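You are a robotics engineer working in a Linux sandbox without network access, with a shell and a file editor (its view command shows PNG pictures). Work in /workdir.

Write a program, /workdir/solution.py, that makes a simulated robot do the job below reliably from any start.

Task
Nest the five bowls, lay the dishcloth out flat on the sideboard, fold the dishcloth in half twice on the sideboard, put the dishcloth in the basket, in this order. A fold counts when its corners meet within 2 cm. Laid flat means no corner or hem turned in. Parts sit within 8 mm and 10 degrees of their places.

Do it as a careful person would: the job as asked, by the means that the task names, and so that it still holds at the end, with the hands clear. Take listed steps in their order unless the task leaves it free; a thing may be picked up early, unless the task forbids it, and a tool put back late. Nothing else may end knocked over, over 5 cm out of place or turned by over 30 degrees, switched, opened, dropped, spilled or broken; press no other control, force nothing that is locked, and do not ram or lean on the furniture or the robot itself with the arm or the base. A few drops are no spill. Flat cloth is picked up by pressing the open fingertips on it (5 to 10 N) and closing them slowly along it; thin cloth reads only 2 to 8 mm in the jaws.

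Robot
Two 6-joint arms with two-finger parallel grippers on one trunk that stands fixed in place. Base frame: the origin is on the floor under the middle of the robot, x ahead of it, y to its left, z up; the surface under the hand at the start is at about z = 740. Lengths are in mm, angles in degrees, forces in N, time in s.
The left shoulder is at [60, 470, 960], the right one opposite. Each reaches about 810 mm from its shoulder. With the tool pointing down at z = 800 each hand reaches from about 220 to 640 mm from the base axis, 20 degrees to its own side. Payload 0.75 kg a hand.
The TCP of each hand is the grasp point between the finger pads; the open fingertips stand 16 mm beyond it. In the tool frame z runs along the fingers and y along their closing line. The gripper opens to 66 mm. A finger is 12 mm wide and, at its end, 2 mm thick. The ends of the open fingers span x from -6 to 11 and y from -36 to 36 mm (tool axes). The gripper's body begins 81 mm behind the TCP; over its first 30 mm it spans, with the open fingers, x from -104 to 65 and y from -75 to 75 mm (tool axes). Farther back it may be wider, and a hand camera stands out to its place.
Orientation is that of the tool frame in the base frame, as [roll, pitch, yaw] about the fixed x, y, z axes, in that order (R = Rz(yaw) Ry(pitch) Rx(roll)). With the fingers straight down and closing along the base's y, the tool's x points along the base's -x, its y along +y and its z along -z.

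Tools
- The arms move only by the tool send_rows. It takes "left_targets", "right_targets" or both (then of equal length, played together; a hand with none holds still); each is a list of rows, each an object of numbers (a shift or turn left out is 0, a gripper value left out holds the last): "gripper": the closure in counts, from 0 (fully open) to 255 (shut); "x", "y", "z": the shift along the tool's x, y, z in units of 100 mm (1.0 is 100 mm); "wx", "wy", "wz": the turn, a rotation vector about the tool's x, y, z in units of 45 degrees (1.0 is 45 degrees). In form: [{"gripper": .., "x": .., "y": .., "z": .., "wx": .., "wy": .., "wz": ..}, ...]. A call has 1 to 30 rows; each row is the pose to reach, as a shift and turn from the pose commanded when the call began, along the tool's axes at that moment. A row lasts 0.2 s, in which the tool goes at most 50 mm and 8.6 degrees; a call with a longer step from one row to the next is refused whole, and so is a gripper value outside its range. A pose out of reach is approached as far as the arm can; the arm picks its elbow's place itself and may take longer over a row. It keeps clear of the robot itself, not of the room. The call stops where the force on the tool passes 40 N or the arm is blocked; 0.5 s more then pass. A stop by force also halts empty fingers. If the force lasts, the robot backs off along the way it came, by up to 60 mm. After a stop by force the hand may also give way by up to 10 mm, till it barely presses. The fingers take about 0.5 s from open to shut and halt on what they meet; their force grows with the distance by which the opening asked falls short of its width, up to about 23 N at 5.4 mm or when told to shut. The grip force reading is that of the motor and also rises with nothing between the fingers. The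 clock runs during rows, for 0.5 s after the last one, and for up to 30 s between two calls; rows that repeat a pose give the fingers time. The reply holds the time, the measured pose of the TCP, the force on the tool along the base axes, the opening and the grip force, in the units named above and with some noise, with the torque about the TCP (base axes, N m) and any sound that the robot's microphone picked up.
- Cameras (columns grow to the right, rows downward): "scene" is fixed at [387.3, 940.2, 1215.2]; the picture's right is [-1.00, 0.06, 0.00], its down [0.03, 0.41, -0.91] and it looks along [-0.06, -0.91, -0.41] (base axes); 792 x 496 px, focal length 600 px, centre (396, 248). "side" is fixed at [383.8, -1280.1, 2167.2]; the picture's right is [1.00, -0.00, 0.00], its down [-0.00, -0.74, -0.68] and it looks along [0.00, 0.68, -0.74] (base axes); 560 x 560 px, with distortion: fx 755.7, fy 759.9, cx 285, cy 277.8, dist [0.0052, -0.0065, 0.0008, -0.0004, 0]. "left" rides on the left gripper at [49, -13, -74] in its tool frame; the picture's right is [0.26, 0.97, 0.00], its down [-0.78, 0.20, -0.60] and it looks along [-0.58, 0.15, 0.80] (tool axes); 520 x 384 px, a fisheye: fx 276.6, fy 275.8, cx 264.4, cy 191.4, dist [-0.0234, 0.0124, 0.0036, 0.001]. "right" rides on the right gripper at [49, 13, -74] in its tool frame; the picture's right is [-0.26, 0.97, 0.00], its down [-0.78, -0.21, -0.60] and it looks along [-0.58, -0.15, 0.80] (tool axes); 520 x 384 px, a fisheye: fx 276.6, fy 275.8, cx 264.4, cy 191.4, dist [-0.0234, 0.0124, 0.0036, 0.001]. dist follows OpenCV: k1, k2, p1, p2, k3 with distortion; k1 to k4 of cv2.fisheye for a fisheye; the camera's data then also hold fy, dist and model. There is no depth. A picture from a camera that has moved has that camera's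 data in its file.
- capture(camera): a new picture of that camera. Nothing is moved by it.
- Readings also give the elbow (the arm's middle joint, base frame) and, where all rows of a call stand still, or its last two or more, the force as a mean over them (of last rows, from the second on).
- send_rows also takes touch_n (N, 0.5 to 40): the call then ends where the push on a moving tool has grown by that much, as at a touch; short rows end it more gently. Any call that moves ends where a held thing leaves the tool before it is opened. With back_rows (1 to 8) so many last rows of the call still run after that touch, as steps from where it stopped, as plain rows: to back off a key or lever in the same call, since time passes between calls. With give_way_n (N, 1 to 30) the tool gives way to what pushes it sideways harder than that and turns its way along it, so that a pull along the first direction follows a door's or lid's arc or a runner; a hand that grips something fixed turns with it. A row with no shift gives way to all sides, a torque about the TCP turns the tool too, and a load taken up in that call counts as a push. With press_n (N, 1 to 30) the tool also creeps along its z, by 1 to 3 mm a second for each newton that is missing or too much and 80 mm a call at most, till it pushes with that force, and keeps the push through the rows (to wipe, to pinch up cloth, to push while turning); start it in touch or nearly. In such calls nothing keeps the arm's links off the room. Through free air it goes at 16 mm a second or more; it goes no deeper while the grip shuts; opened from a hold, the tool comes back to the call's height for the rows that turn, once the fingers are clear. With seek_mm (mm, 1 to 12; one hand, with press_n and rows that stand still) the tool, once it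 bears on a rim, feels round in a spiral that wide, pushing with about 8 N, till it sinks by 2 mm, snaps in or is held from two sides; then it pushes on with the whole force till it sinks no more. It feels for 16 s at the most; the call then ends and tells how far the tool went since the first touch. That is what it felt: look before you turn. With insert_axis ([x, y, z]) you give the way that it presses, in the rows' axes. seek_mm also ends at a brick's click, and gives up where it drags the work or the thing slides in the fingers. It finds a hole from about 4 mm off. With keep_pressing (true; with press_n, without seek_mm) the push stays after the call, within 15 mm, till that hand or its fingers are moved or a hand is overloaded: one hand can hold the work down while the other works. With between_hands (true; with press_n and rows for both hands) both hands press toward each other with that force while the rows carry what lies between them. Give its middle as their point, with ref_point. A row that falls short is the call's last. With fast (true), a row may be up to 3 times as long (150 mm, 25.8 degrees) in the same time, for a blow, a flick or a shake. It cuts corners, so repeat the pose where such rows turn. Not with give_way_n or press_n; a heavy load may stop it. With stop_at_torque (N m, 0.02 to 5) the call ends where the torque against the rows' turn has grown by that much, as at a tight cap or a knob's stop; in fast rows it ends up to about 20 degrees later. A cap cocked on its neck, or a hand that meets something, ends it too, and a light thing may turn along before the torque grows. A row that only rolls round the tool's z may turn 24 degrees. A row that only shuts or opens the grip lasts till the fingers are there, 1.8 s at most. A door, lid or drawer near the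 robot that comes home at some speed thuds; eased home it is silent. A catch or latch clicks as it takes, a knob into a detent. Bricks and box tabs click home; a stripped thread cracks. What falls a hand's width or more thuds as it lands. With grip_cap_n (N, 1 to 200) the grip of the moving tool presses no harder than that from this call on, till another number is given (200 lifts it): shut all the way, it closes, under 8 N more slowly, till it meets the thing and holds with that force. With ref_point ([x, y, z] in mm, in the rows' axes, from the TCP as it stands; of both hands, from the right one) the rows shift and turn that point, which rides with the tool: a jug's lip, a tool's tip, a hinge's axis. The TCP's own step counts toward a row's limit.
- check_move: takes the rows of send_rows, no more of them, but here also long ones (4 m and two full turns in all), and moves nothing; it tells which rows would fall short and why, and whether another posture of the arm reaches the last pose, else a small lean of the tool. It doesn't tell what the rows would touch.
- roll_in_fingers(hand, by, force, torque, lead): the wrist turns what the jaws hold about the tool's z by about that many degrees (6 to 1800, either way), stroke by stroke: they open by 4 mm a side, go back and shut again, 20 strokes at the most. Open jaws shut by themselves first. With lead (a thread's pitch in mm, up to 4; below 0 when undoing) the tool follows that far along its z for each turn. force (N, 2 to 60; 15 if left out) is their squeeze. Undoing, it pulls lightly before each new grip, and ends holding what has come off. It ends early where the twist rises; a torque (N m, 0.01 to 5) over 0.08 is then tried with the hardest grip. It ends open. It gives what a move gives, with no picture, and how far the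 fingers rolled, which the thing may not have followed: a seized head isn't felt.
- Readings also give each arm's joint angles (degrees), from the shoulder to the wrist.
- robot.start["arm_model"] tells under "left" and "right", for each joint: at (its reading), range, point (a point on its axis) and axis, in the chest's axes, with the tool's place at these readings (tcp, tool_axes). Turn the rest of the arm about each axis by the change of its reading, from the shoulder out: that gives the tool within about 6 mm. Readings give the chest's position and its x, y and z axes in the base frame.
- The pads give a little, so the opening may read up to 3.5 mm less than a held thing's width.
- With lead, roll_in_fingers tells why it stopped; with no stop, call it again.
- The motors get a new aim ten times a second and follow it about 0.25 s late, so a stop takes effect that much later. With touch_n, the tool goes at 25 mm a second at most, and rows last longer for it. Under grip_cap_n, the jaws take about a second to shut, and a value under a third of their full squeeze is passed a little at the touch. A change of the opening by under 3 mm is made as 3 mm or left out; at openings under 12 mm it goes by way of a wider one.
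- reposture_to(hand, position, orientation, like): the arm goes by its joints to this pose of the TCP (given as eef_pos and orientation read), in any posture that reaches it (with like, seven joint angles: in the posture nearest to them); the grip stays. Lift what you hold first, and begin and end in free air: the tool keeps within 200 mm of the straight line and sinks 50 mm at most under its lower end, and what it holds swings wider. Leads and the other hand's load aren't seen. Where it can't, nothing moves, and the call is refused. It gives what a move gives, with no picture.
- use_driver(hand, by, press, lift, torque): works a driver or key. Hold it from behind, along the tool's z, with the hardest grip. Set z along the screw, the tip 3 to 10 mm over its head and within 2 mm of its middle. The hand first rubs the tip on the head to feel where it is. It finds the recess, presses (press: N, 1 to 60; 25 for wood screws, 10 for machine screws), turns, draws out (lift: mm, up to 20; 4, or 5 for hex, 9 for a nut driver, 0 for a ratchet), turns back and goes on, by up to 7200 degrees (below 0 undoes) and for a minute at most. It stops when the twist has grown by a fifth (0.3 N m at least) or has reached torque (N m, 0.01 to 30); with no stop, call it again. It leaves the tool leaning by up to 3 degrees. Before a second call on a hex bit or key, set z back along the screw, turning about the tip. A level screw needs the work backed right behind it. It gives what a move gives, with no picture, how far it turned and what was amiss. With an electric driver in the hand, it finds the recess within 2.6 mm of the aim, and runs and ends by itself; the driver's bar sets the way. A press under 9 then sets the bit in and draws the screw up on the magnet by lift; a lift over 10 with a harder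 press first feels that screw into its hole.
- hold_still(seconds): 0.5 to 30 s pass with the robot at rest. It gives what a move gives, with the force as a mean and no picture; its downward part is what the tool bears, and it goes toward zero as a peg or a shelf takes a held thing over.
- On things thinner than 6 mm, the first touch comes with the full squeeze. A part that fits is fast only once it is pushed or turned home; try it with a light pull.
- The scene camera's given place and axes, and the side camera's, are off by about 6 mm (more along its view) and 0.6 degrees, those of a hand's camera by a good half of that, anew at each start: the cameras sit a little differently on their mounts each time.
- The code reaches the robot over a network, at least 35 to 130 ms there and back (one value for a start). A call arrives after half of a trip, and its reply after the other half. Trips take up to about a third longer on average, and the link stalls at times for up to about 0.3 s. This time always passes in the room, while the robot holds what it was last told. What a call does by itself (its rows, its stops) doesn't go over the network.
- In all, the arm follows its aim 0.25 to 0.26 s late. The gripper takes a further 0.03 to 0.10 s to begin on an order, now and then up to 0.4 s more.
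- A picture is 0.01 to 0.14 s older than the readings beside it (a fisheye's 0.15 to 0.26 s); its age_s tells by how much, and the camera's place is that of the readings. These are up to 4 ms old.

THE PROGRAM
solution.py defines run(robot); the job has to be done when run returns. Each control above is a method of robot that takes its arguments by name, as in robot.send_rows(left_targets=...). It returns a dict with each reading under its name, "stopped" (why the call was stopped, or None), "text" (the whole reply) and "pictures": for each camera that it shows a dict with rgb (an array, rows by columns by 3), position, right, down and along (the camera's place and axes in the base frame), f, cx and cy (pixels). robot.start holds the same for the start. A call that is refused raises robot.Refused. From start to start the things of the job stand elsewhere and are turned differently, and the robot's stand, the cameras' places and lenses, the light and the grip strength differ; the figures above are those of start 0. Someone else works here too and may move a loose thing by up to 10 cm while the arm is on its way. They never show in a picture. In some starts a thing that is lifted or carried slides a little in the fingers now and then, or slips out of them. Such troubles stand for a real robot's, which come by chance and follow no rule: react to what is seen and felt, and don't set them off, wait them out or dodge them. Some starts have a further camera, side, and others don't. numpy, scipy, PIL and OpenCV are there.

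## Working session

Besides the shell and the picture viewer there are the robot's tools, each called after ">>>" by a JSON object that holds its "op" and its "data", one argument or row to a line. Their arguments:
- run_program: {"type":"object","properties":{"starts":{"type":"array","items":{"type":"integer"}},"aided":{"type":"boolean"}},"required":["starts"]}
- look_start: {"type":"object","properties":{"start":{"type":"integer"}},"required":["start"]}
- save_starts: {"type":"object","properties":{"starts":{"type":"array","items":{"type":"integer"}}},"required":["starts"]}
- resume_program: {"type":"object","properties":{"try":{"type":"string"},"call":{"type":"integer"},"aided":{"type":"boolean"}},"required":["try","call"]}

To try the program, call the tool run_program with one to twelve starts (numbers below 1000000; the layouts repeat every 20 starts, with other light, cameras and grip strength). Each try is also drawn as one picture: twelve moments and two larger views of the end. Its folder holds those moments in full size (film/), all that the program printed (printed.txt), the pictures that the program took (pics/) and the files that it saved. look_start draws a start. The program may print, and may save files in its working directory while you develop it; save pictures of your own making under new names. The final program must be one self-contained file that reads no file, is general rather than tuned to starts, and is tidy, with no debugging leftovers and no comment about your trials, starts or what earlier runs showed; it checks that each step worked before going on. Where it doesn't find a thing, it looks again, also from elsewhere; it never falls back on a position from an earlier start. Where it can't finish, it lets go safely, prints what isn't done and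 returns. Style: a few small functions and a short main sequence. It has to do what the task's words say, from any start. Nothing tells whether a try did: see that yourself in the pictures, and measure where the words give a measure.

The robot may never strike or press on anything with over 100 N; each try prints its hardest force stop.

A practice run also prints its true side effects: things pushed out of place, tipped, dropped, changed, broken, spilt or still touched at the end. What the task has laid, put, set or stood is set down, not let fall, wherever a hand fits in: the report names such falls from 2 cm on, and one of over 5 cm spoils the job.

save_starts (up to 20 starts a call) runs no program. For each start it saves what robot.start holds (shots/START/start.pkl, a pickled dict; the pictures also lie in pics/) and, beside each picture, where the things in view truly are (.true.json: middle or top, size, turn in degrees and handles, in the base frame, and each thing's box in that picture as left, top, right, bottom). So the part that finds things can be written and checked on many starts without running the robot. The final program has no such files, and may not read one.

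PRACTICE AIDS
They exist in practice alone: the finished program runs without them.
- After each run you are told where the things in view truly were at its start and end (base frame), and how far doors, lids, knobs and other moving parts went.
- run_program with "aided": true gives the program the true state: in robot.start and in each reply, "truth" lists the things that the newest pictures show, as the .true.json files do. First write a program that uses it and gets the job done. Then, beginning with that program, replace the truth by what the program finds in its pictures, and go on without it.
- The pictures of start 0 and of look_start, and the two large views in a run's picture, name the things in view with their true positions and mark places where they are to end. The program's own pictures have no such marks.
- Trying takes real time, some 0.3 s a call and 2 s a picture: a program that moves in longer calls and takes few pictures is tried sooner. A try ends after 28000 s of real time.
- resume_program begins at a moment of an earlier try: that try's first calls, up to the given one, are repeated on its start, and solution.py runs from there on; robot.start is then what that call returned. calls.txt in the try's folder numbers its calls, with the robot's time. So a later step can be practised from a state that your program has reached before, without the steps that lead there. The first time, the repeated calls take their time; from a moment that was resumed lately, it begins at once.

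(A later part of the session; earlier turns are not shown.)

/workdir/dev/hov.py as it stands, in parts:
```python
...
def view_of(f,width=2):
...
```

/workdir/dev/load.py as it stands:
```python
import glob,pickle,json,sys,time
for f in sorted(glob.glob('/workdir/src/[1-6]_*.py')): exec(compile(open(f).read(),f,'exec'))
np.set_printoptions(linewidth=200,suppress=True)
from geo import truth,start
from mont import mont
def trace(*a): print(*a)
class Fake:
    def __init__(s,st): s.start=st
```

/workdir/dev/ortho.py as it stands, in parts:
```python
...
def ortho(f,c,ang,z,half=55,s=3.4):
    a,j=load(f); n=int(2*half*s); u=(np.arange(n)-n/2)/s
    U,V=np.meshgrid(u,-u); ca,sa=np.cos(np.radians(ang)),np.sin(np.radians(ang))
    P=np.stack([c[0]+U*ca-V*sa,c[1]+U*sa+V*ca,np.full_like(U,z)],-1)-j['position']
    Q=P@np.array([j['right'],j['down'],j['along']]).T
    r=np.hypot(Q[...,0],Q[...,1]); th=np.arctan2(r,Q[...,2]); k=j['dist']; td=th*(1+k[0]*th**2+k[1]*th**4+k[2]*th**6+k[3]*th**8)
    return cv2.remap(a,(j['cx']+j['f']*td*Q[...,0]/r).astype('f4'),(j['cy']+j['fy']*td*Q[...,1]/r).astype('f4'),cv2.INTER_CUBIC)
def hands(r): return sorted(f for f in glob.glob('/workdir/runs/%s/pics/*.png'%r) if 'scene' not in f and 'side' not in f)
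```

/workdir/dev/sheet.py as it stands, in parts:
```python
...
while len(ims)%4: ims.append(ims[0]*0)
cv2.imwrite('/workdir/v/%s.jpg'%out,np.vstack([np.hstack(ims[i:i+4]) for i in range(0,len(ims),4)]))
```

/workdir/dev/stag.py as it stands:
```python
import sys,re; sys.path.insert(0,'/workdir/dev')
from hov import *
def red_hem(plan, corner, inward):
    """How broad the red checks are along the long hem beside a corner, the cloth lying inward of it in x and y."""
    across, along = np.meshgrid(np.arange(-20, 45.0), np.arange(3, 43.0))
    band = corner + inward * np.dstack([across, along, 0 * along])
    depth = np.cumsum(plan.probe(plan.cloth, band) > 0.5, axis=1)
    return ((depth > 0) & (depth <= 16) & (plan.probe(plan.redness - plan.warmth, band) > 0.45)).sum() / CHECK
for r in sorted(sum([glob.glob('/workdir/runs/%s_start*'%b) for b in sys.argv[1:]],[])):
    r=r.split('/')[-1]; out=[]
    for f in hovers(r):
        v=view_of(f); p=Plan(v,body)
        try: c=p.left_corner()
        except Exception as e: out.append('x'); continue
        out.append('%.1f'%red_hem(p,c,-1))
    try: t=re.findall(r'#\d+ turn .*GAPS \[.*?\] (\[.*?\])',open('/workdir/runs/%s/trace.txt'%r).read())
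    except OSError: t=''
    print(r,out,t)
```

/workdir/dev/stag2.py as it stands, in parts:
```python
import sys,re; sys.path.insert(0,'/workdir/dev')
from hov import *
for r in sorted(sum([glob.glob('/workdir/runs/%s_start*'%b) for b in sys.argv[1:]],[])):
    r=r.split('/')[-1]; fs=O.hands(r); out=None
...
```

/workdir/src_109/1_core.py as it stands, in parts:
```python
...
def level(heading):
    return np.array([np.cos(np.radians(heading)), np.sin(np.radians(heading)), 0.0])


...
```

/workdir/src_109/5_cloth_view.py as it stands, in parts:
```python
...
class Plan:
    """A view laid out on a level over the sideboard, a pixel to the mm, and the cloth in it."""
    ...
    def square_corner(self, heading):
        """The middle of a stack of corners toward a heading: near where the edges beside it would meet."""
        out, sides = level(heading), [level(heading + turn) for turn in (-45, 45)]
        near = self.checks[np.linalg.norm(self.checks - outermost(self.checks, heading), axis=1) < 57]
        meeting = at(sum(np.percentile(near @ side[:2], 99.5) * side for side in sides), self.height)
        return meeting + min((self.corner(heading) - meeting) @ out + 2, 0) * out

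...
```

```bash
cd /workdir; ls runs/109_start267 | head -20; cat dev/ortho.py; for s in 267 268 270 278; do ls runs/109_start$s/pics/*.png | sed 's/.*\///; s/.png//' | tail -18 | tr '\n' ' '; echo; done; python3 dev/stag.py 109; cat runs/109_start2*/printed.txt
```

```text
calls.txt
film
film.png
pics
printed.txt
solution.py
import cv2,numpy as np,glob,os,json
def load(f):
    j=json.load(open(f[:-3]+'json')); return cv2.imread(f),j
def ortho(f,c,ang,z,half=55,s=3.4):
    a,j=load(f); n=int(2*half*s); u=(np.arange(n)-n/2)/s
    U,V=np.meshgrid(u,-u); ca,sa=np.cos(np.radians(ang)),np.sin(np.radians(ang))
    P=np.stack([c[0]+U*ca-V*sa,c[1]+U*sa+V*ca,np.full_like(U,z)],-1)-j['position']
    Q=P@np.array([j['right'],j['down'],j['along']]).T
    r=np.hypot(Q[...,0],Q[...,1]); th=np.arctan2(r,Q[...,2]); k=j['dist']; td=th*(1+k[0]*th**2+k[1]*th**4+k[2]*th**6+k[3]*th**8)
    return cv2.remap(a,(j['cx']+j['f']*td*Q[...,0]/r).astype('f4'),(j['cy']+j['fy']*td*Q[...,1]/r).astype('f4'),cv2.INTER_CUBIC)
def hands(r): return sorted(f for f in glob.glob('/workdir/runs/%s/pics/*.png'%r) if 'scene' not in f and 'side' not in f)
261_left 288_right 290_right 293_left 316_left 318_left 320_left 322_left 324_left 326_left 356_left 360_left 385_right 387_right 389_right 398_right 400_right 429_right 
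252_left 255_right 257_right 259_left 282_right 284_right 288_left 309_left 311_left 337_left 361_left 365_left 394_right 396_right 398_right 407_right 409_right 442_right 
254_right 257_right 259_left 262_right 264_right 266_left 290_right 292_right 296_left 318_left 320_left 349_left 382_right 384_right 386_right 394_right 396_right 424_right 
249_right 251_right 253_left 255_right 257_right 259_left 281_right 283_right 287_left 307_left 309_left 339_left 371_right 373_right 375_right 383_right 385_right 423_right 
109_start267 ['0.2', '0.0'] 
109_start268 ['10.7', '6.3', '7.0'] 
109_start269 ['0.0'] 
109_start270 ['2.5'] 
109_start271 ['8.4', '9.5'] 
109_start272 ['0.6'] 
109_start273 ['0.8'] 
109_start274 ['0.0'] 
109_start275 ['4.2', '4.8'] 
109_start276 ['1.1'] 
109_start277 ['0.0'] 
109_start278 ['0.0'] 
```

```bash
cd /workdir; cat > dev/stages.py <<'E'
import sys; sys.path.insert(0,'/workdir/dev')
from ortho import *
rows=[]
for r in sys.argv[2:]:
    fs=hands(r); li=[i for i,f in enumerate(fs) if 'left' in f]
    k=li[-1]
    # strip's left end: the left picture right after two right pictures late in the run
    s=[i for i in li if 'right' in fs[i-1] and 'right' in fs[i-2]][-1]
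    hang=s+2
    ims=[ortho(fs[s],(475,115),90,743,45,3.4), cv2.resize(cv2.imread(fs[hang])[0:200,180:380],(306,306)),
         ortho(fs[k+1],(465,85),90,745,45,3.4), ortho(fs[-2],(470,-165),90,745,45,3.4), ortho(fs[-1],(510,-420),90,750,45,3.4)]
    ims[0]=cv2.putText(ims[0],r[-3:],(5,20),0,0.7,(0,255,0),2)
    rows.append(np.hstack(ims))
cv2.imwrite('/workdir/v/%s.jpg'%sys.argv[1],np.vstack(rows))
E
python3 dev/stages.py a 109_start{267,270,272,277,278,276}; python3 dev/stages.py b 109_start{268,269,271,273,275,274}
```

```text
(no output)
```

View /workdir/v/a.jpg

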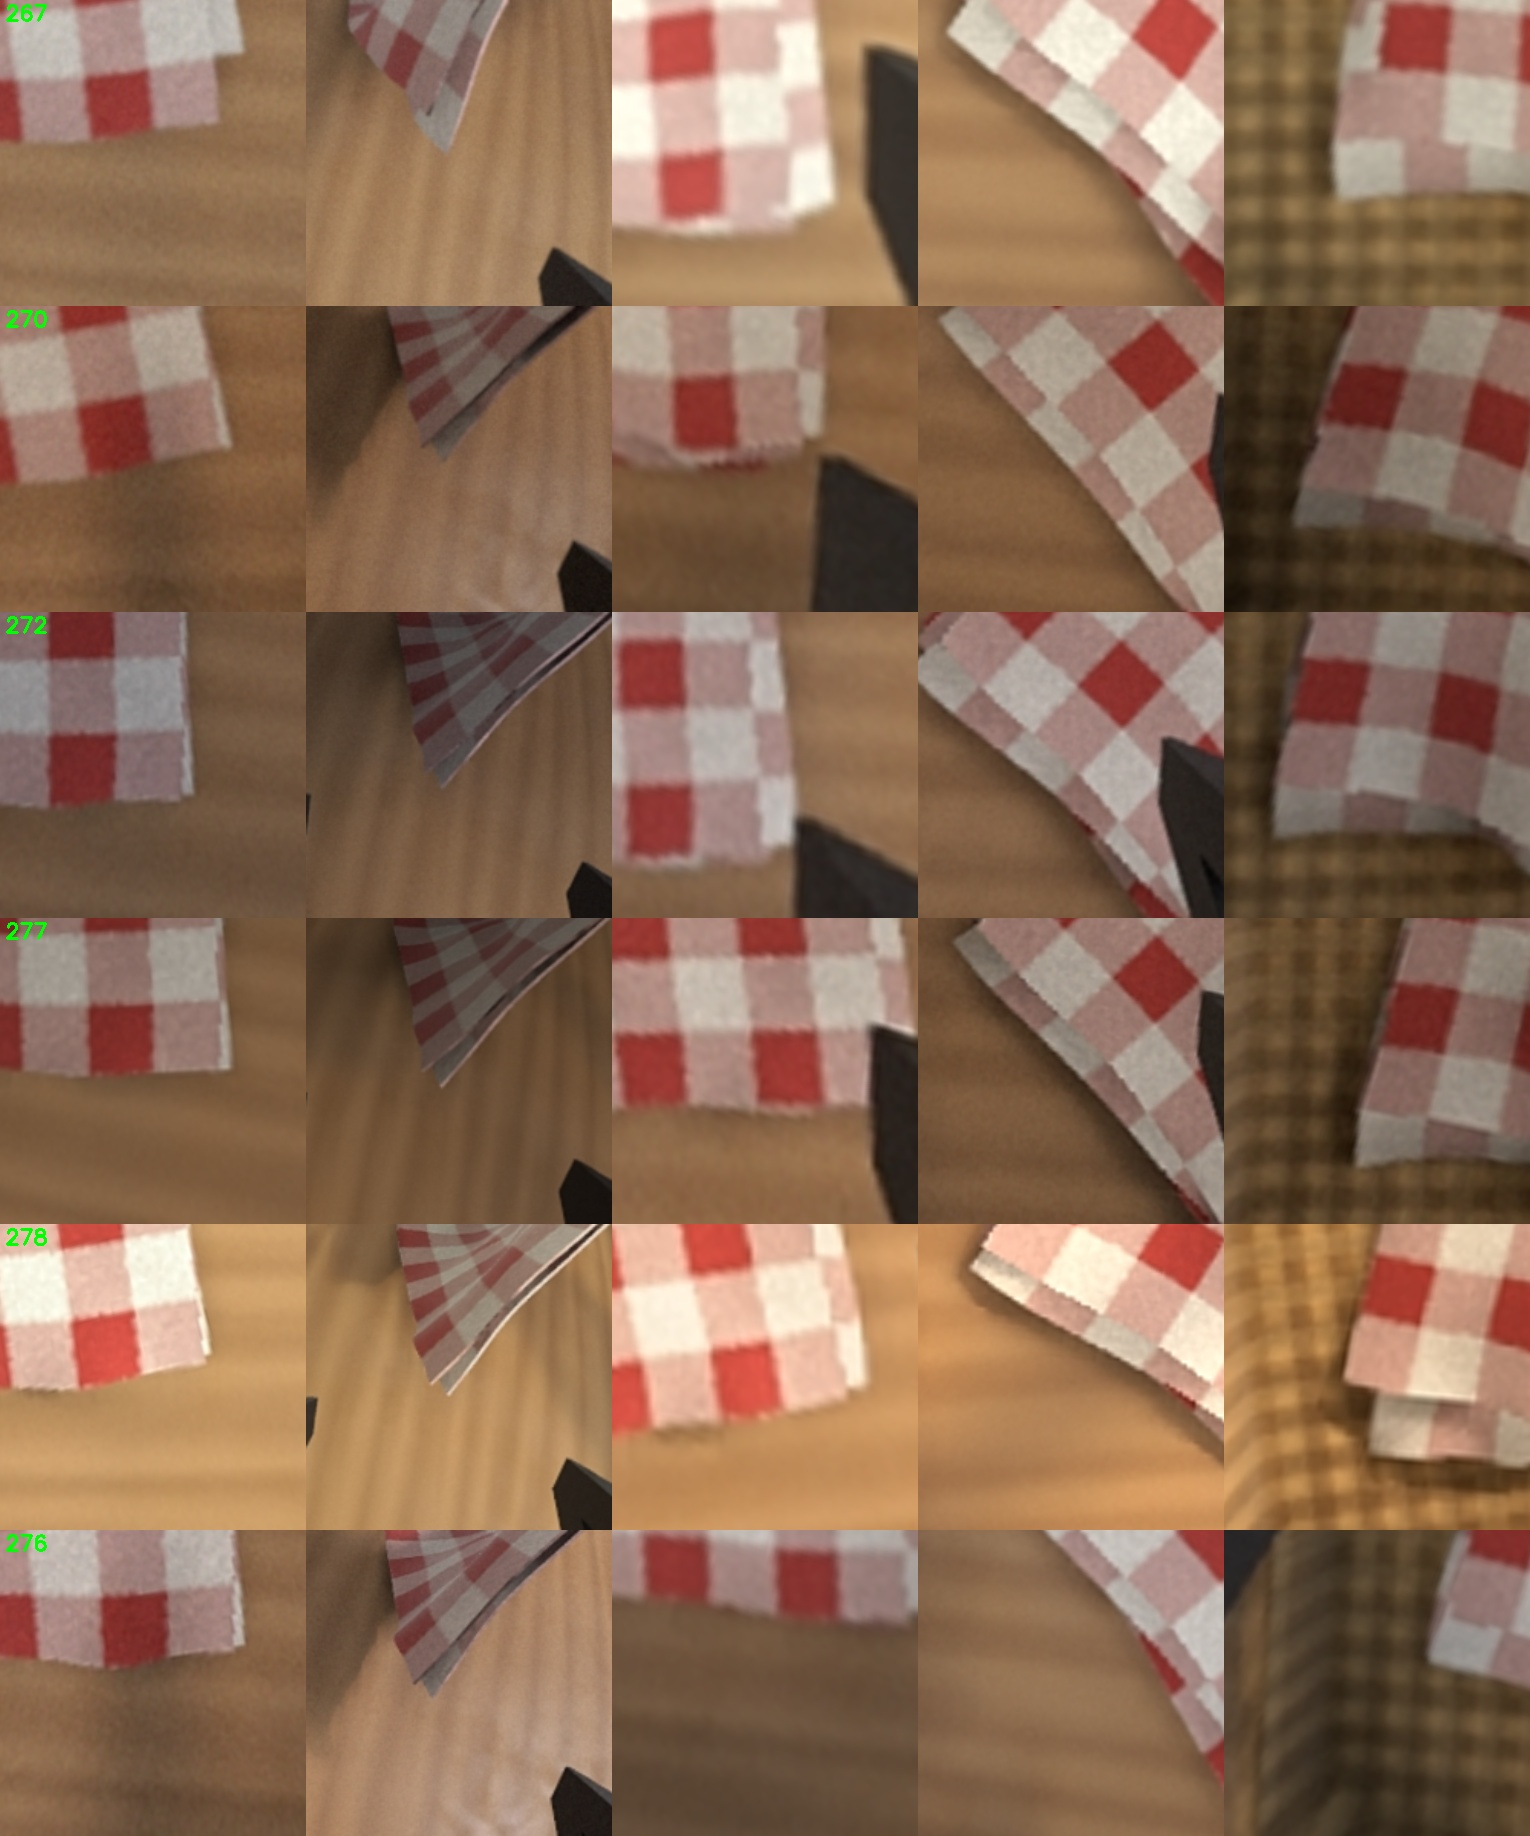

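View /workdir/v/b.jpg

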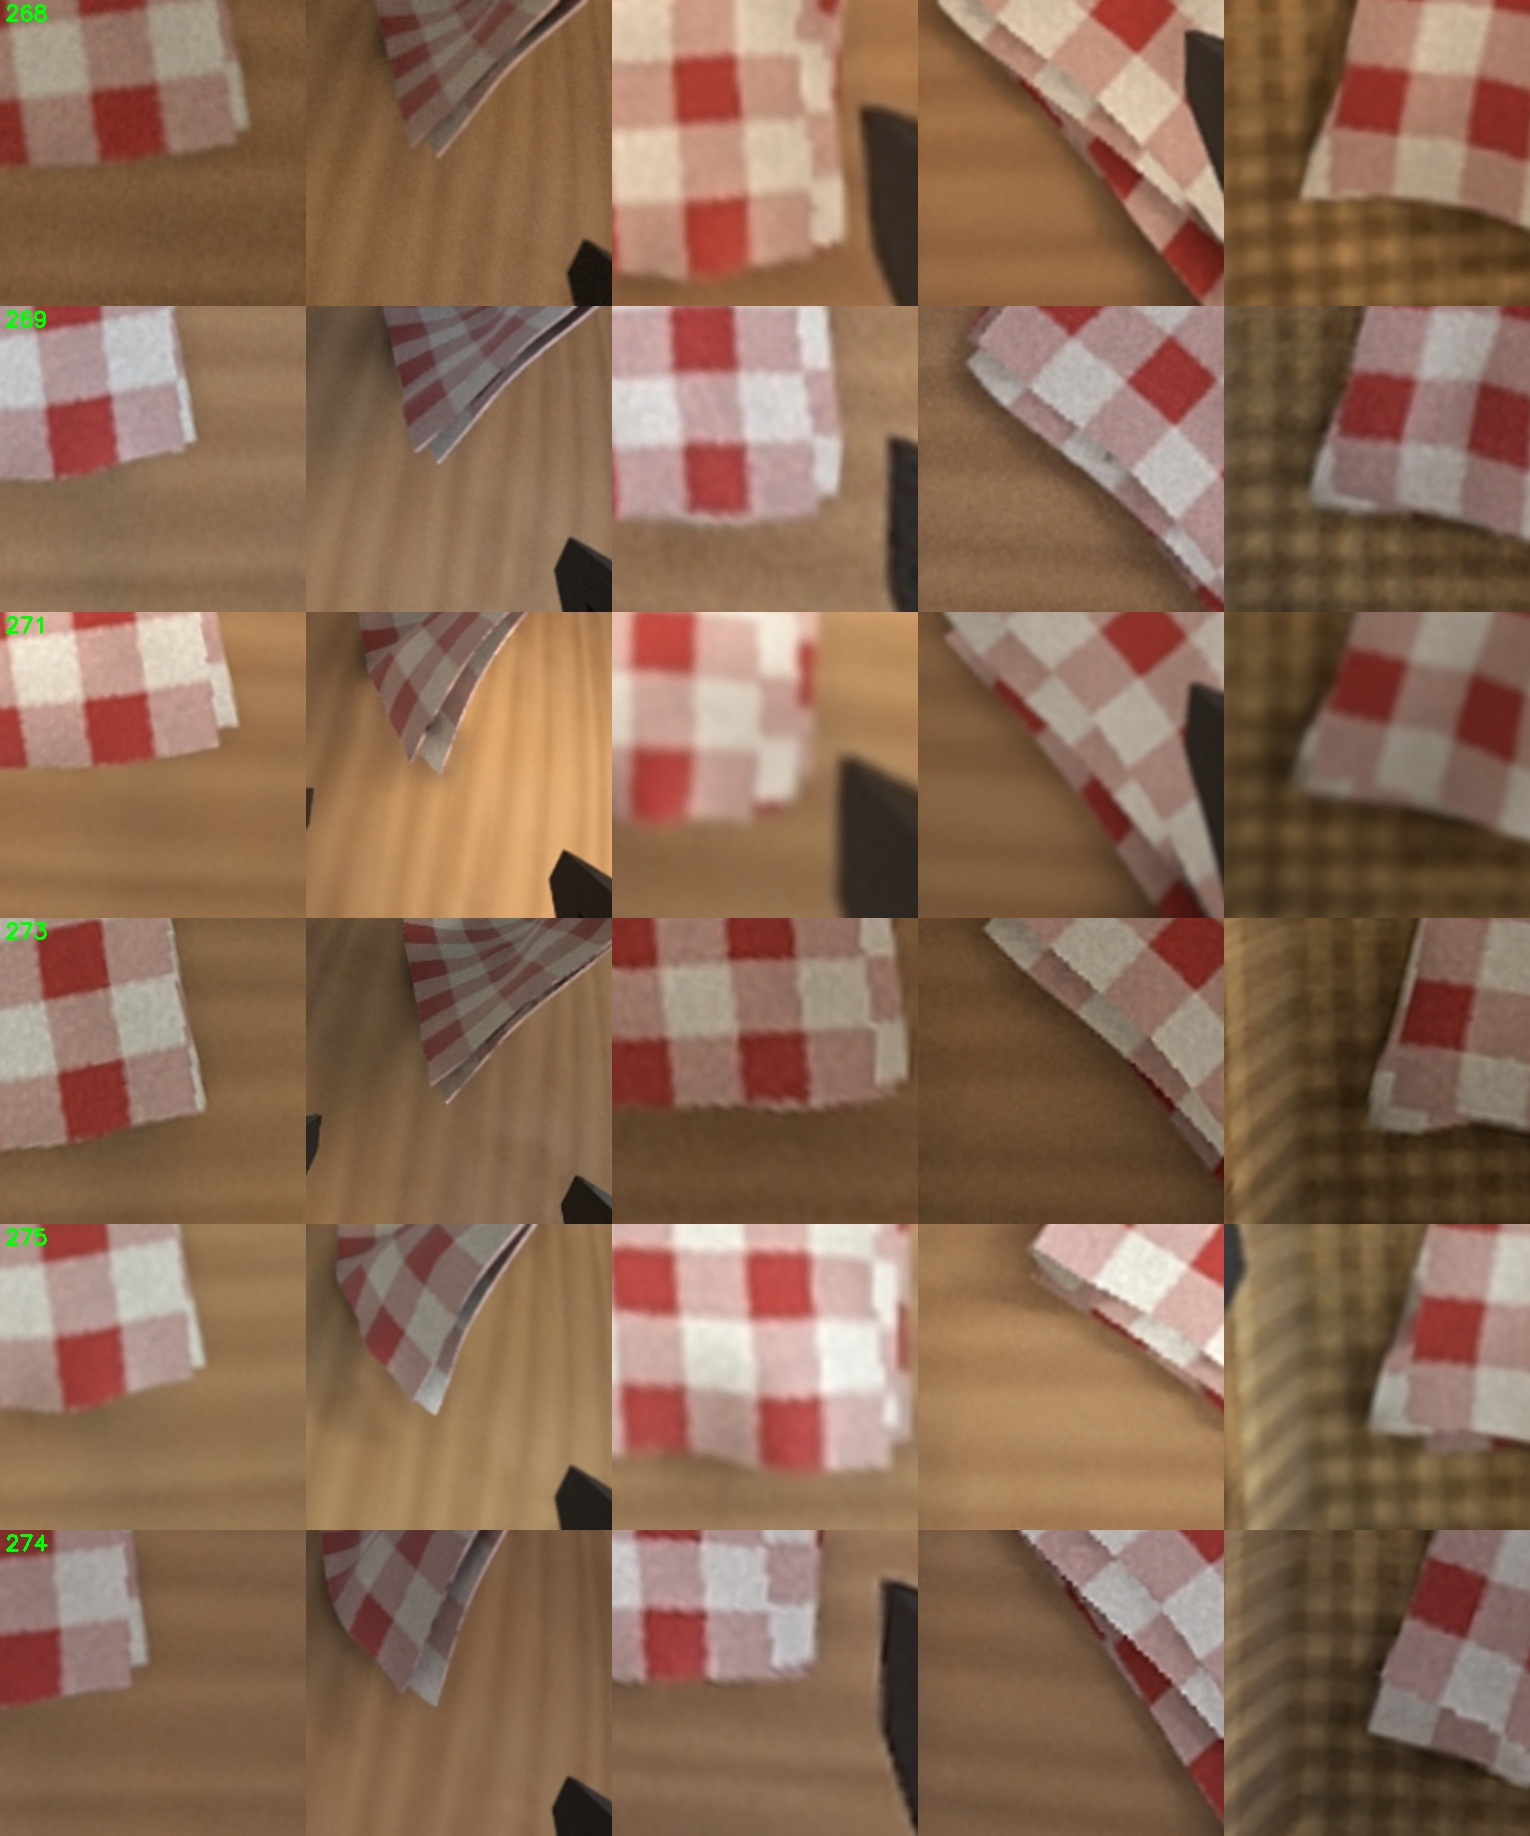

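```bash
cd /workdir; cat > dev/last.py <<'E'
import sys; sys.path.insert(0,'/workdir/dev')
from ortho import *
ims=[]
for pre in sys.argv[2:]:
    for d in sorted(glob.glob('/workdir/runs/%s_start*'%pre)):
        r=os.path.basename(d); fs=hands(r)
        if not fs: continue
        ims.append(cv2.putText(ortho(fs[-1],(480,-385),90,750,85,1.5),r[:3]+' '+r[-3:],(5,20),0,0.6,(0,255,0),2))
while len(ims)%6: ims.append(ims[0]*0)
cv2.imwrite('/workdir/v/%s.jpg'%sys.argv[1],np.vstack([np.hstack(ims[i:i+6]) for i in range(0,len(ims),6)]))
E
python3 dev/last.py a 105 107; python3 dev/last.py b 108 109
```

```text
(no output)
```

View /workdir/v/a.jpg

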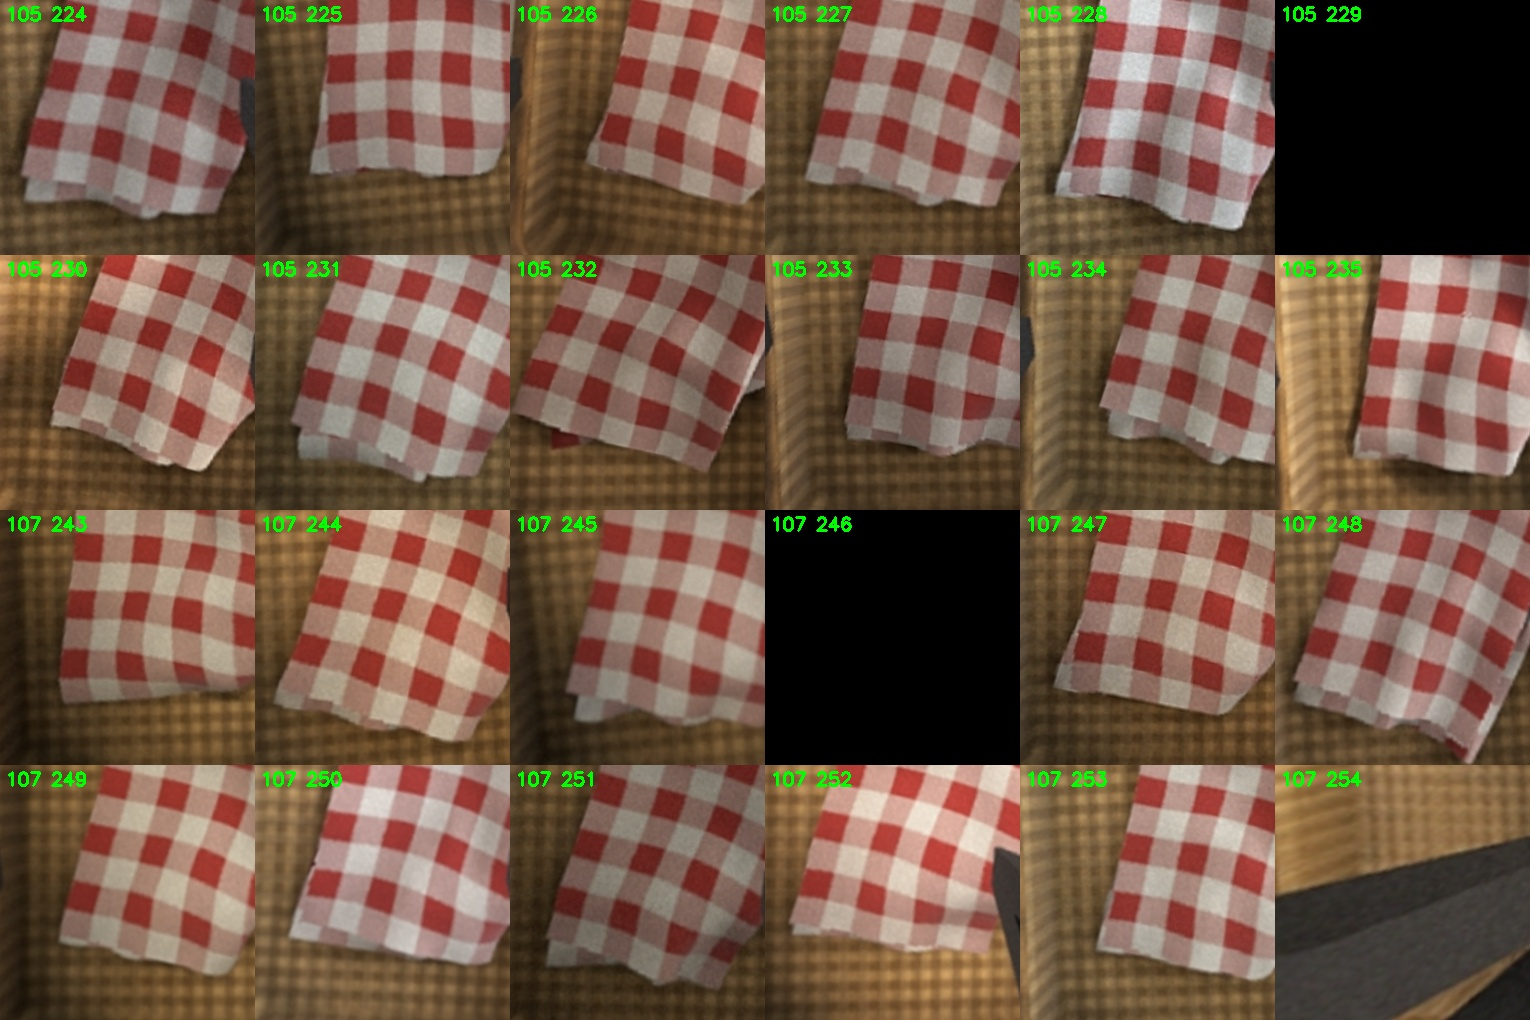

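View /workdir/v/b.jpg

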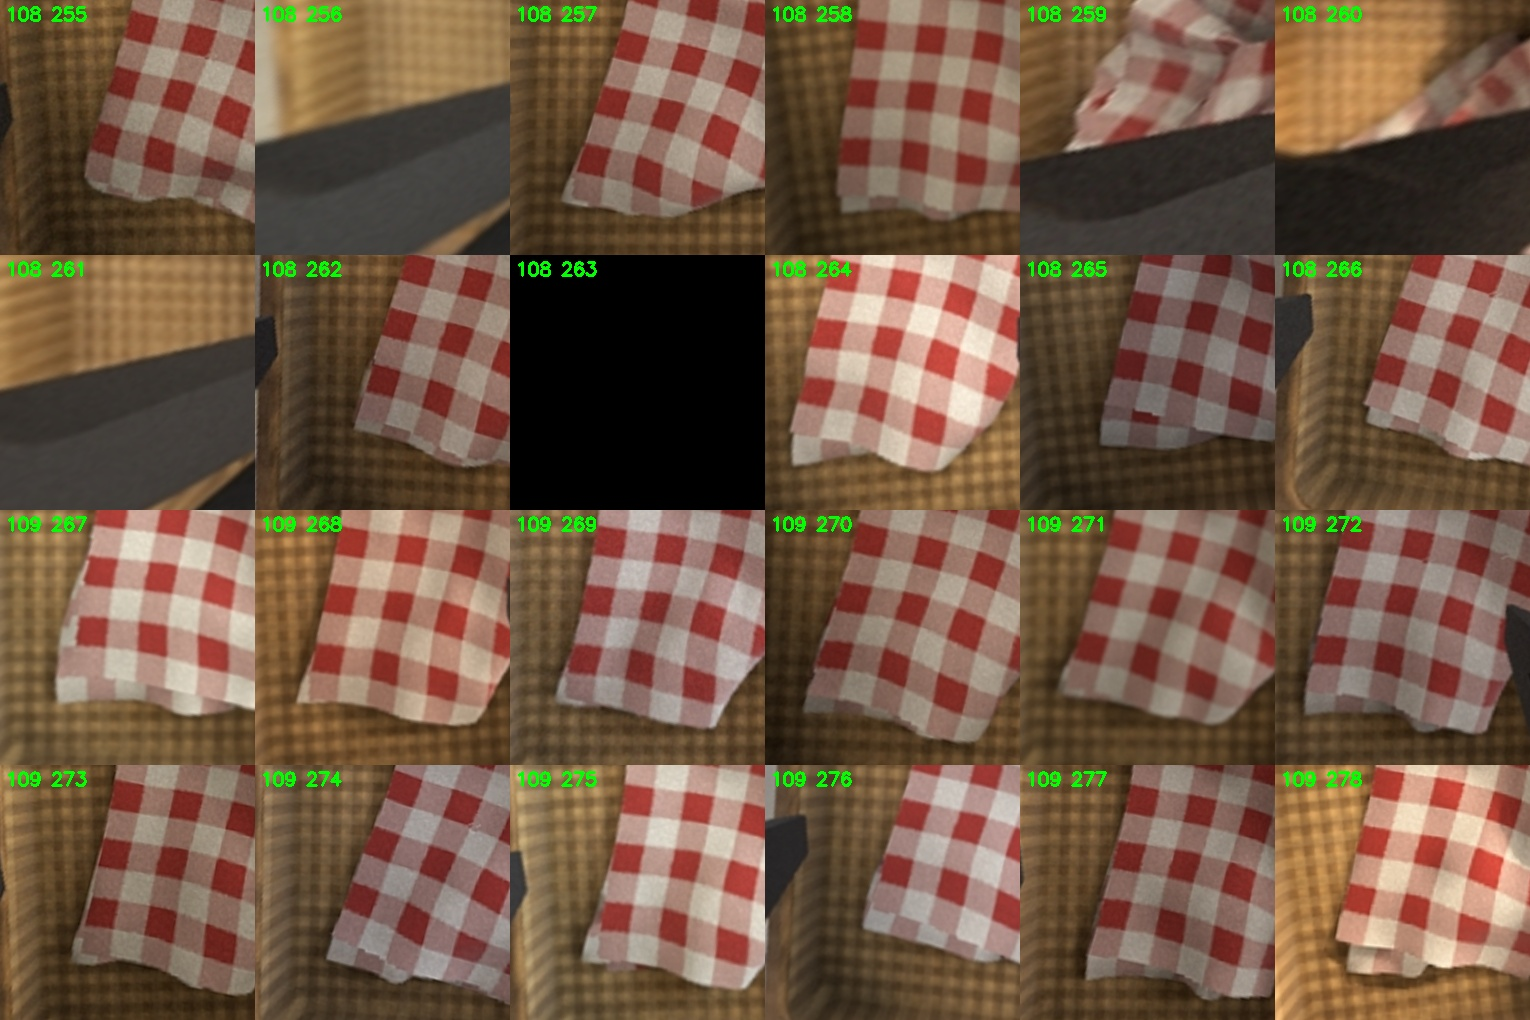

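```bash
cd /workdir; cat > dev/beak.py <<'E'
import sys,types; sys.path.insert(0,'/workdir/dev')
from hov import *
G={'a':'105:224,227,231,234 107:245,248,250,251 108:258,264,266 109:267,270,272,274,276,277,278','b':'105:225,226,228,230,233,235 107:243,244,247,249,252,253 108:255,257,262 109:268,269,271,273,275'}
for out,g in G.items():
    ims=[]
    for a in g.split():
        pre,ss=a.split(':')
        for s in ss.split(','):
            r=pre+'_start'+s; fs=O.hands(r)
            p=Plan(view_of(fs[-3],66),body); m,sd,ang=cv2.minAreaRect(p.checks.astype(np.float32)); h=ang+90*(sd[0]<sd[1]); along=(h+72)%180-72
            p=Plan(view_of(fs[-2],66),body,4); o=along-45; c=p.square_corner(o); q=c-17*level(o)
            im=O.ortho(fs[-2],q,o+90,744,40,3.6); n=im.shape[0]
            cv2.line(im,(int(n/2-33*3.6),n//2),(int(n/2+33*3.6),n//2),(0,255,0),1); cv2.line(im,(n//2,n//2-8),(n//2,n//2+8),(0,255,0),1)
            ims.append(cv2.putText(im,'%s %d'%(s,along),(5,n-8),0,0.6,(0,255,0),2))
    while len(ims)%5: ims.append(ims[0]*0)
    cv2.imwrite('/workdir/v/%s.jpg'%out,np.vstack([np.hstack(ims[i:i+5]) for i in range(0,len(ims),5)]))
E
python3 dev/beak.py
```

```text
(no output)
```

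View /workdir/v/a.jpg

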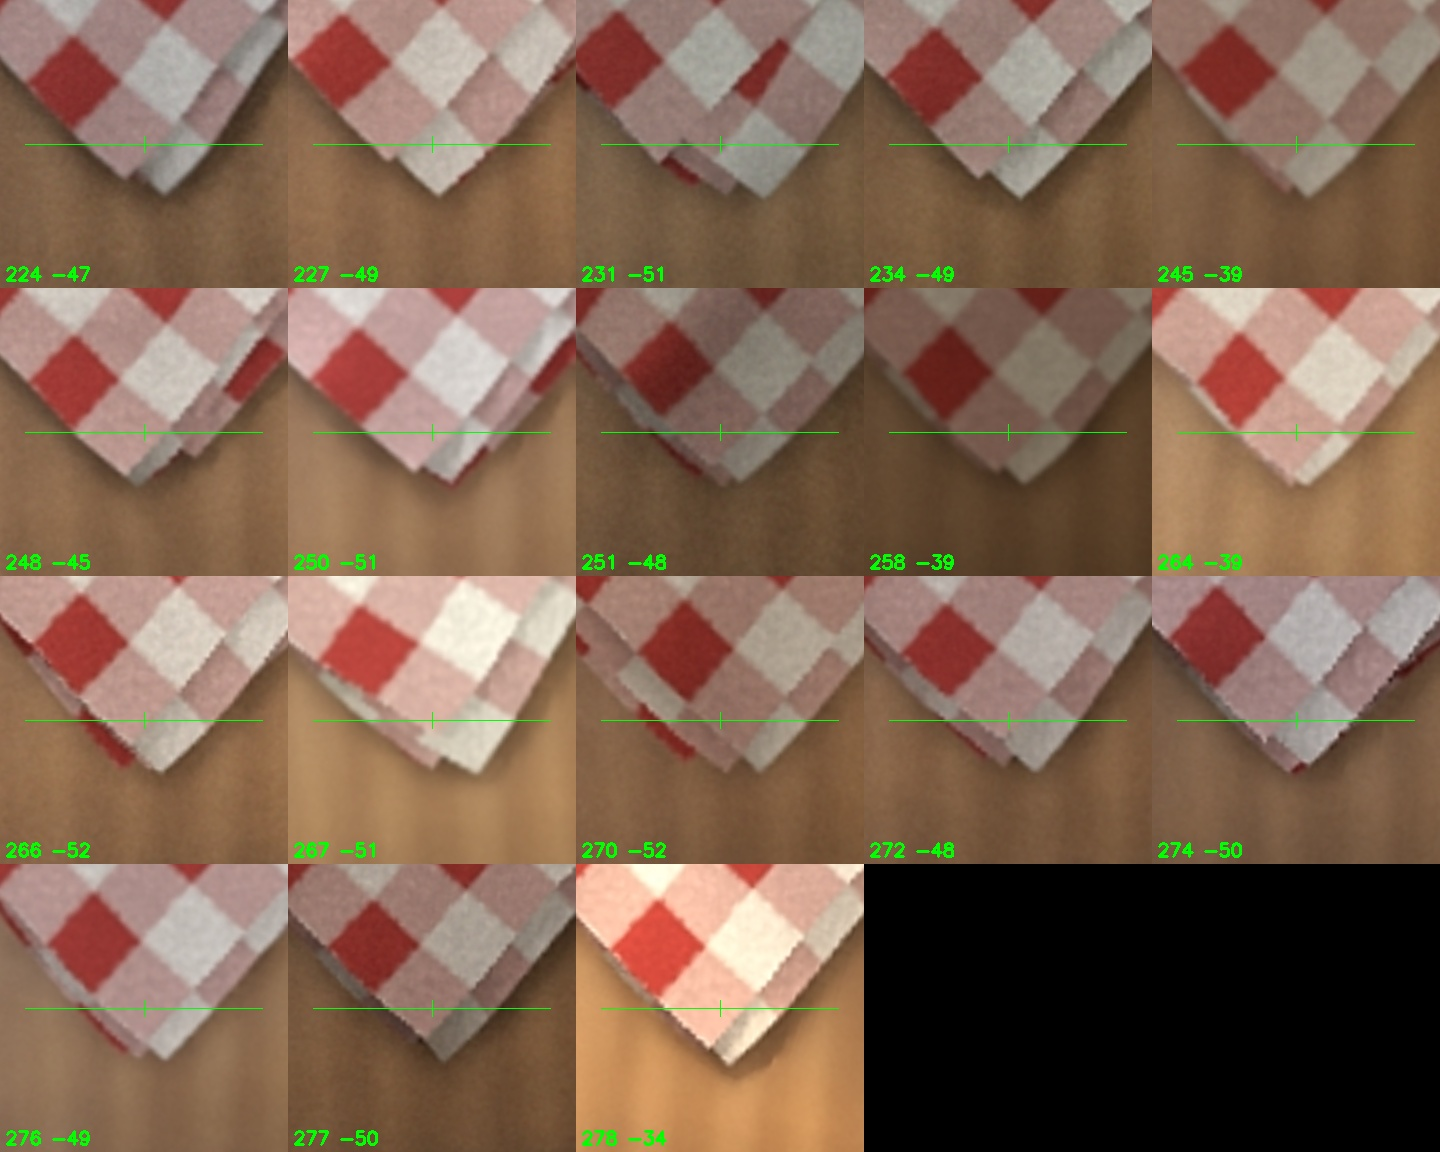

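View /workdir/v/b.jpg

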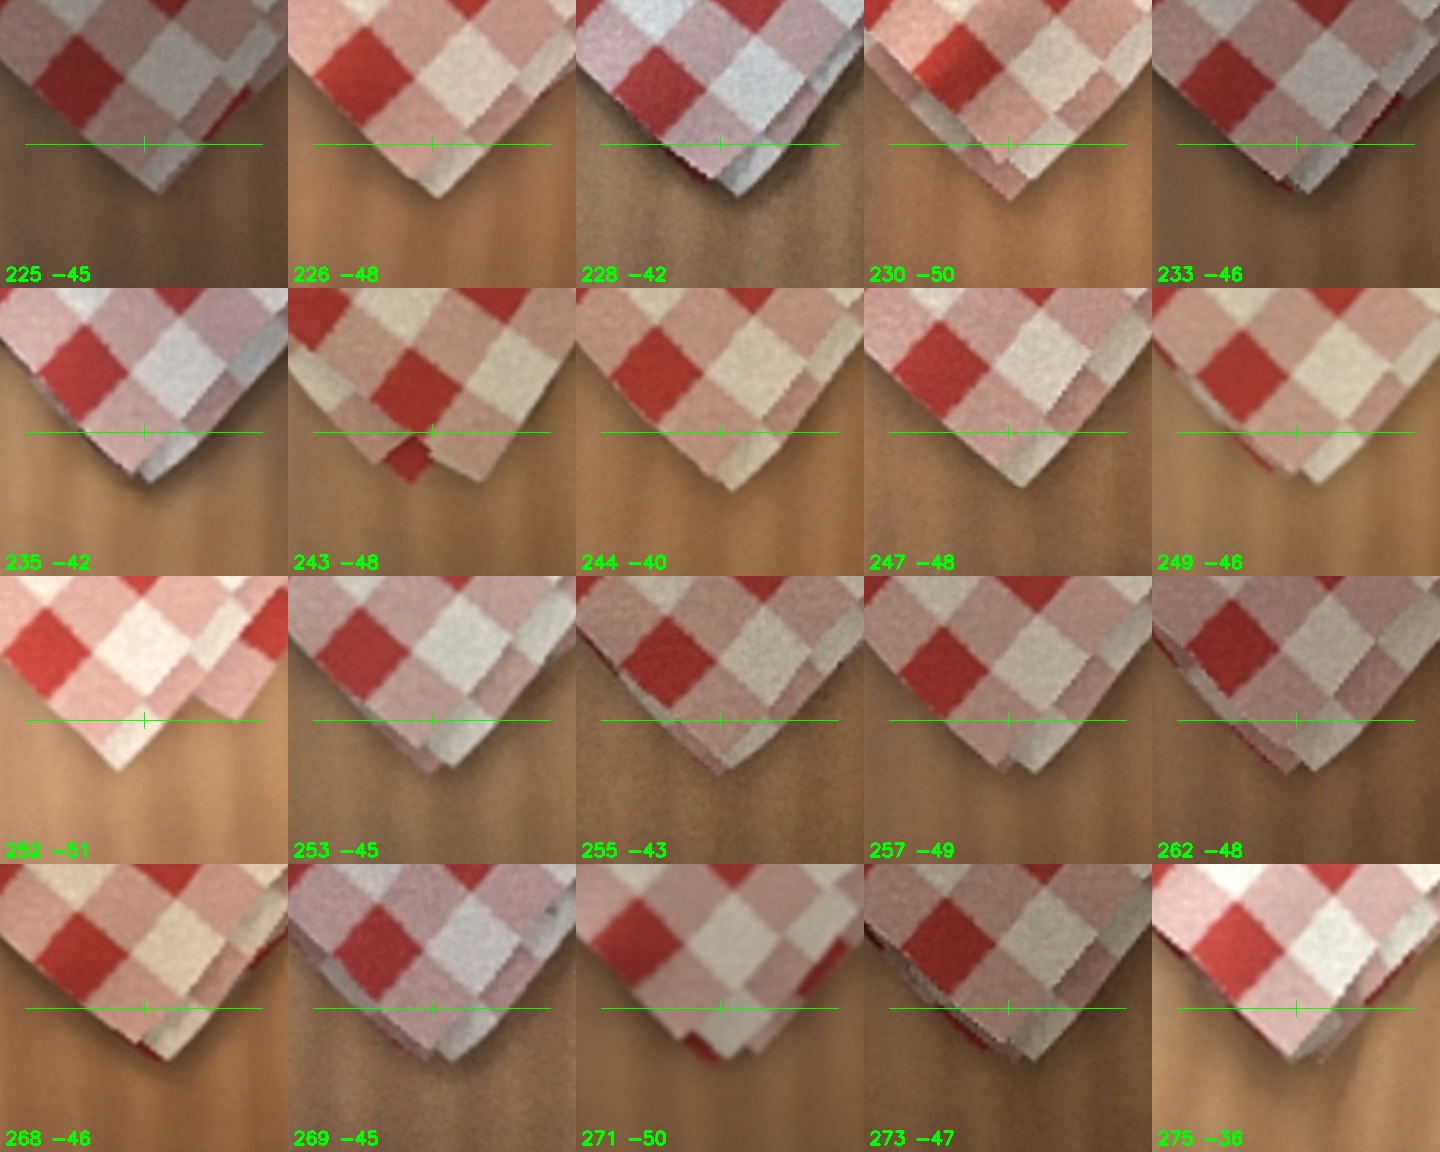

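```bash
cd /workdir; for d in runs/104_* runs/106_*; do echo "== $d"; grep -E '^(over|beak|down|free|smoothed|stroked|dab1)' $d/printed.txt | cut -c1-190 | tail -7; done 2>&1 | head -150
```

```text
== runs/104_start212
== runs/104_start213
== runs/104_start214
== runs/104_start215
== runs/104_start216
== runs/104_start217
== runs/104_start218
== runs/104_start219
== runs/104_start220
== runs/104_start221
== runs/104_start222
== runs/104_start223
== runs/106_start224
== runs/106_start229
== runs/106_start231
== runs/106_start232
== runs/106_start234
== runs/106_start236
== runs/106_start237
== runs/106_start238
== runs/106_start239
== runs/106_start240
== runs/106_start241
== runs/106_start242
```

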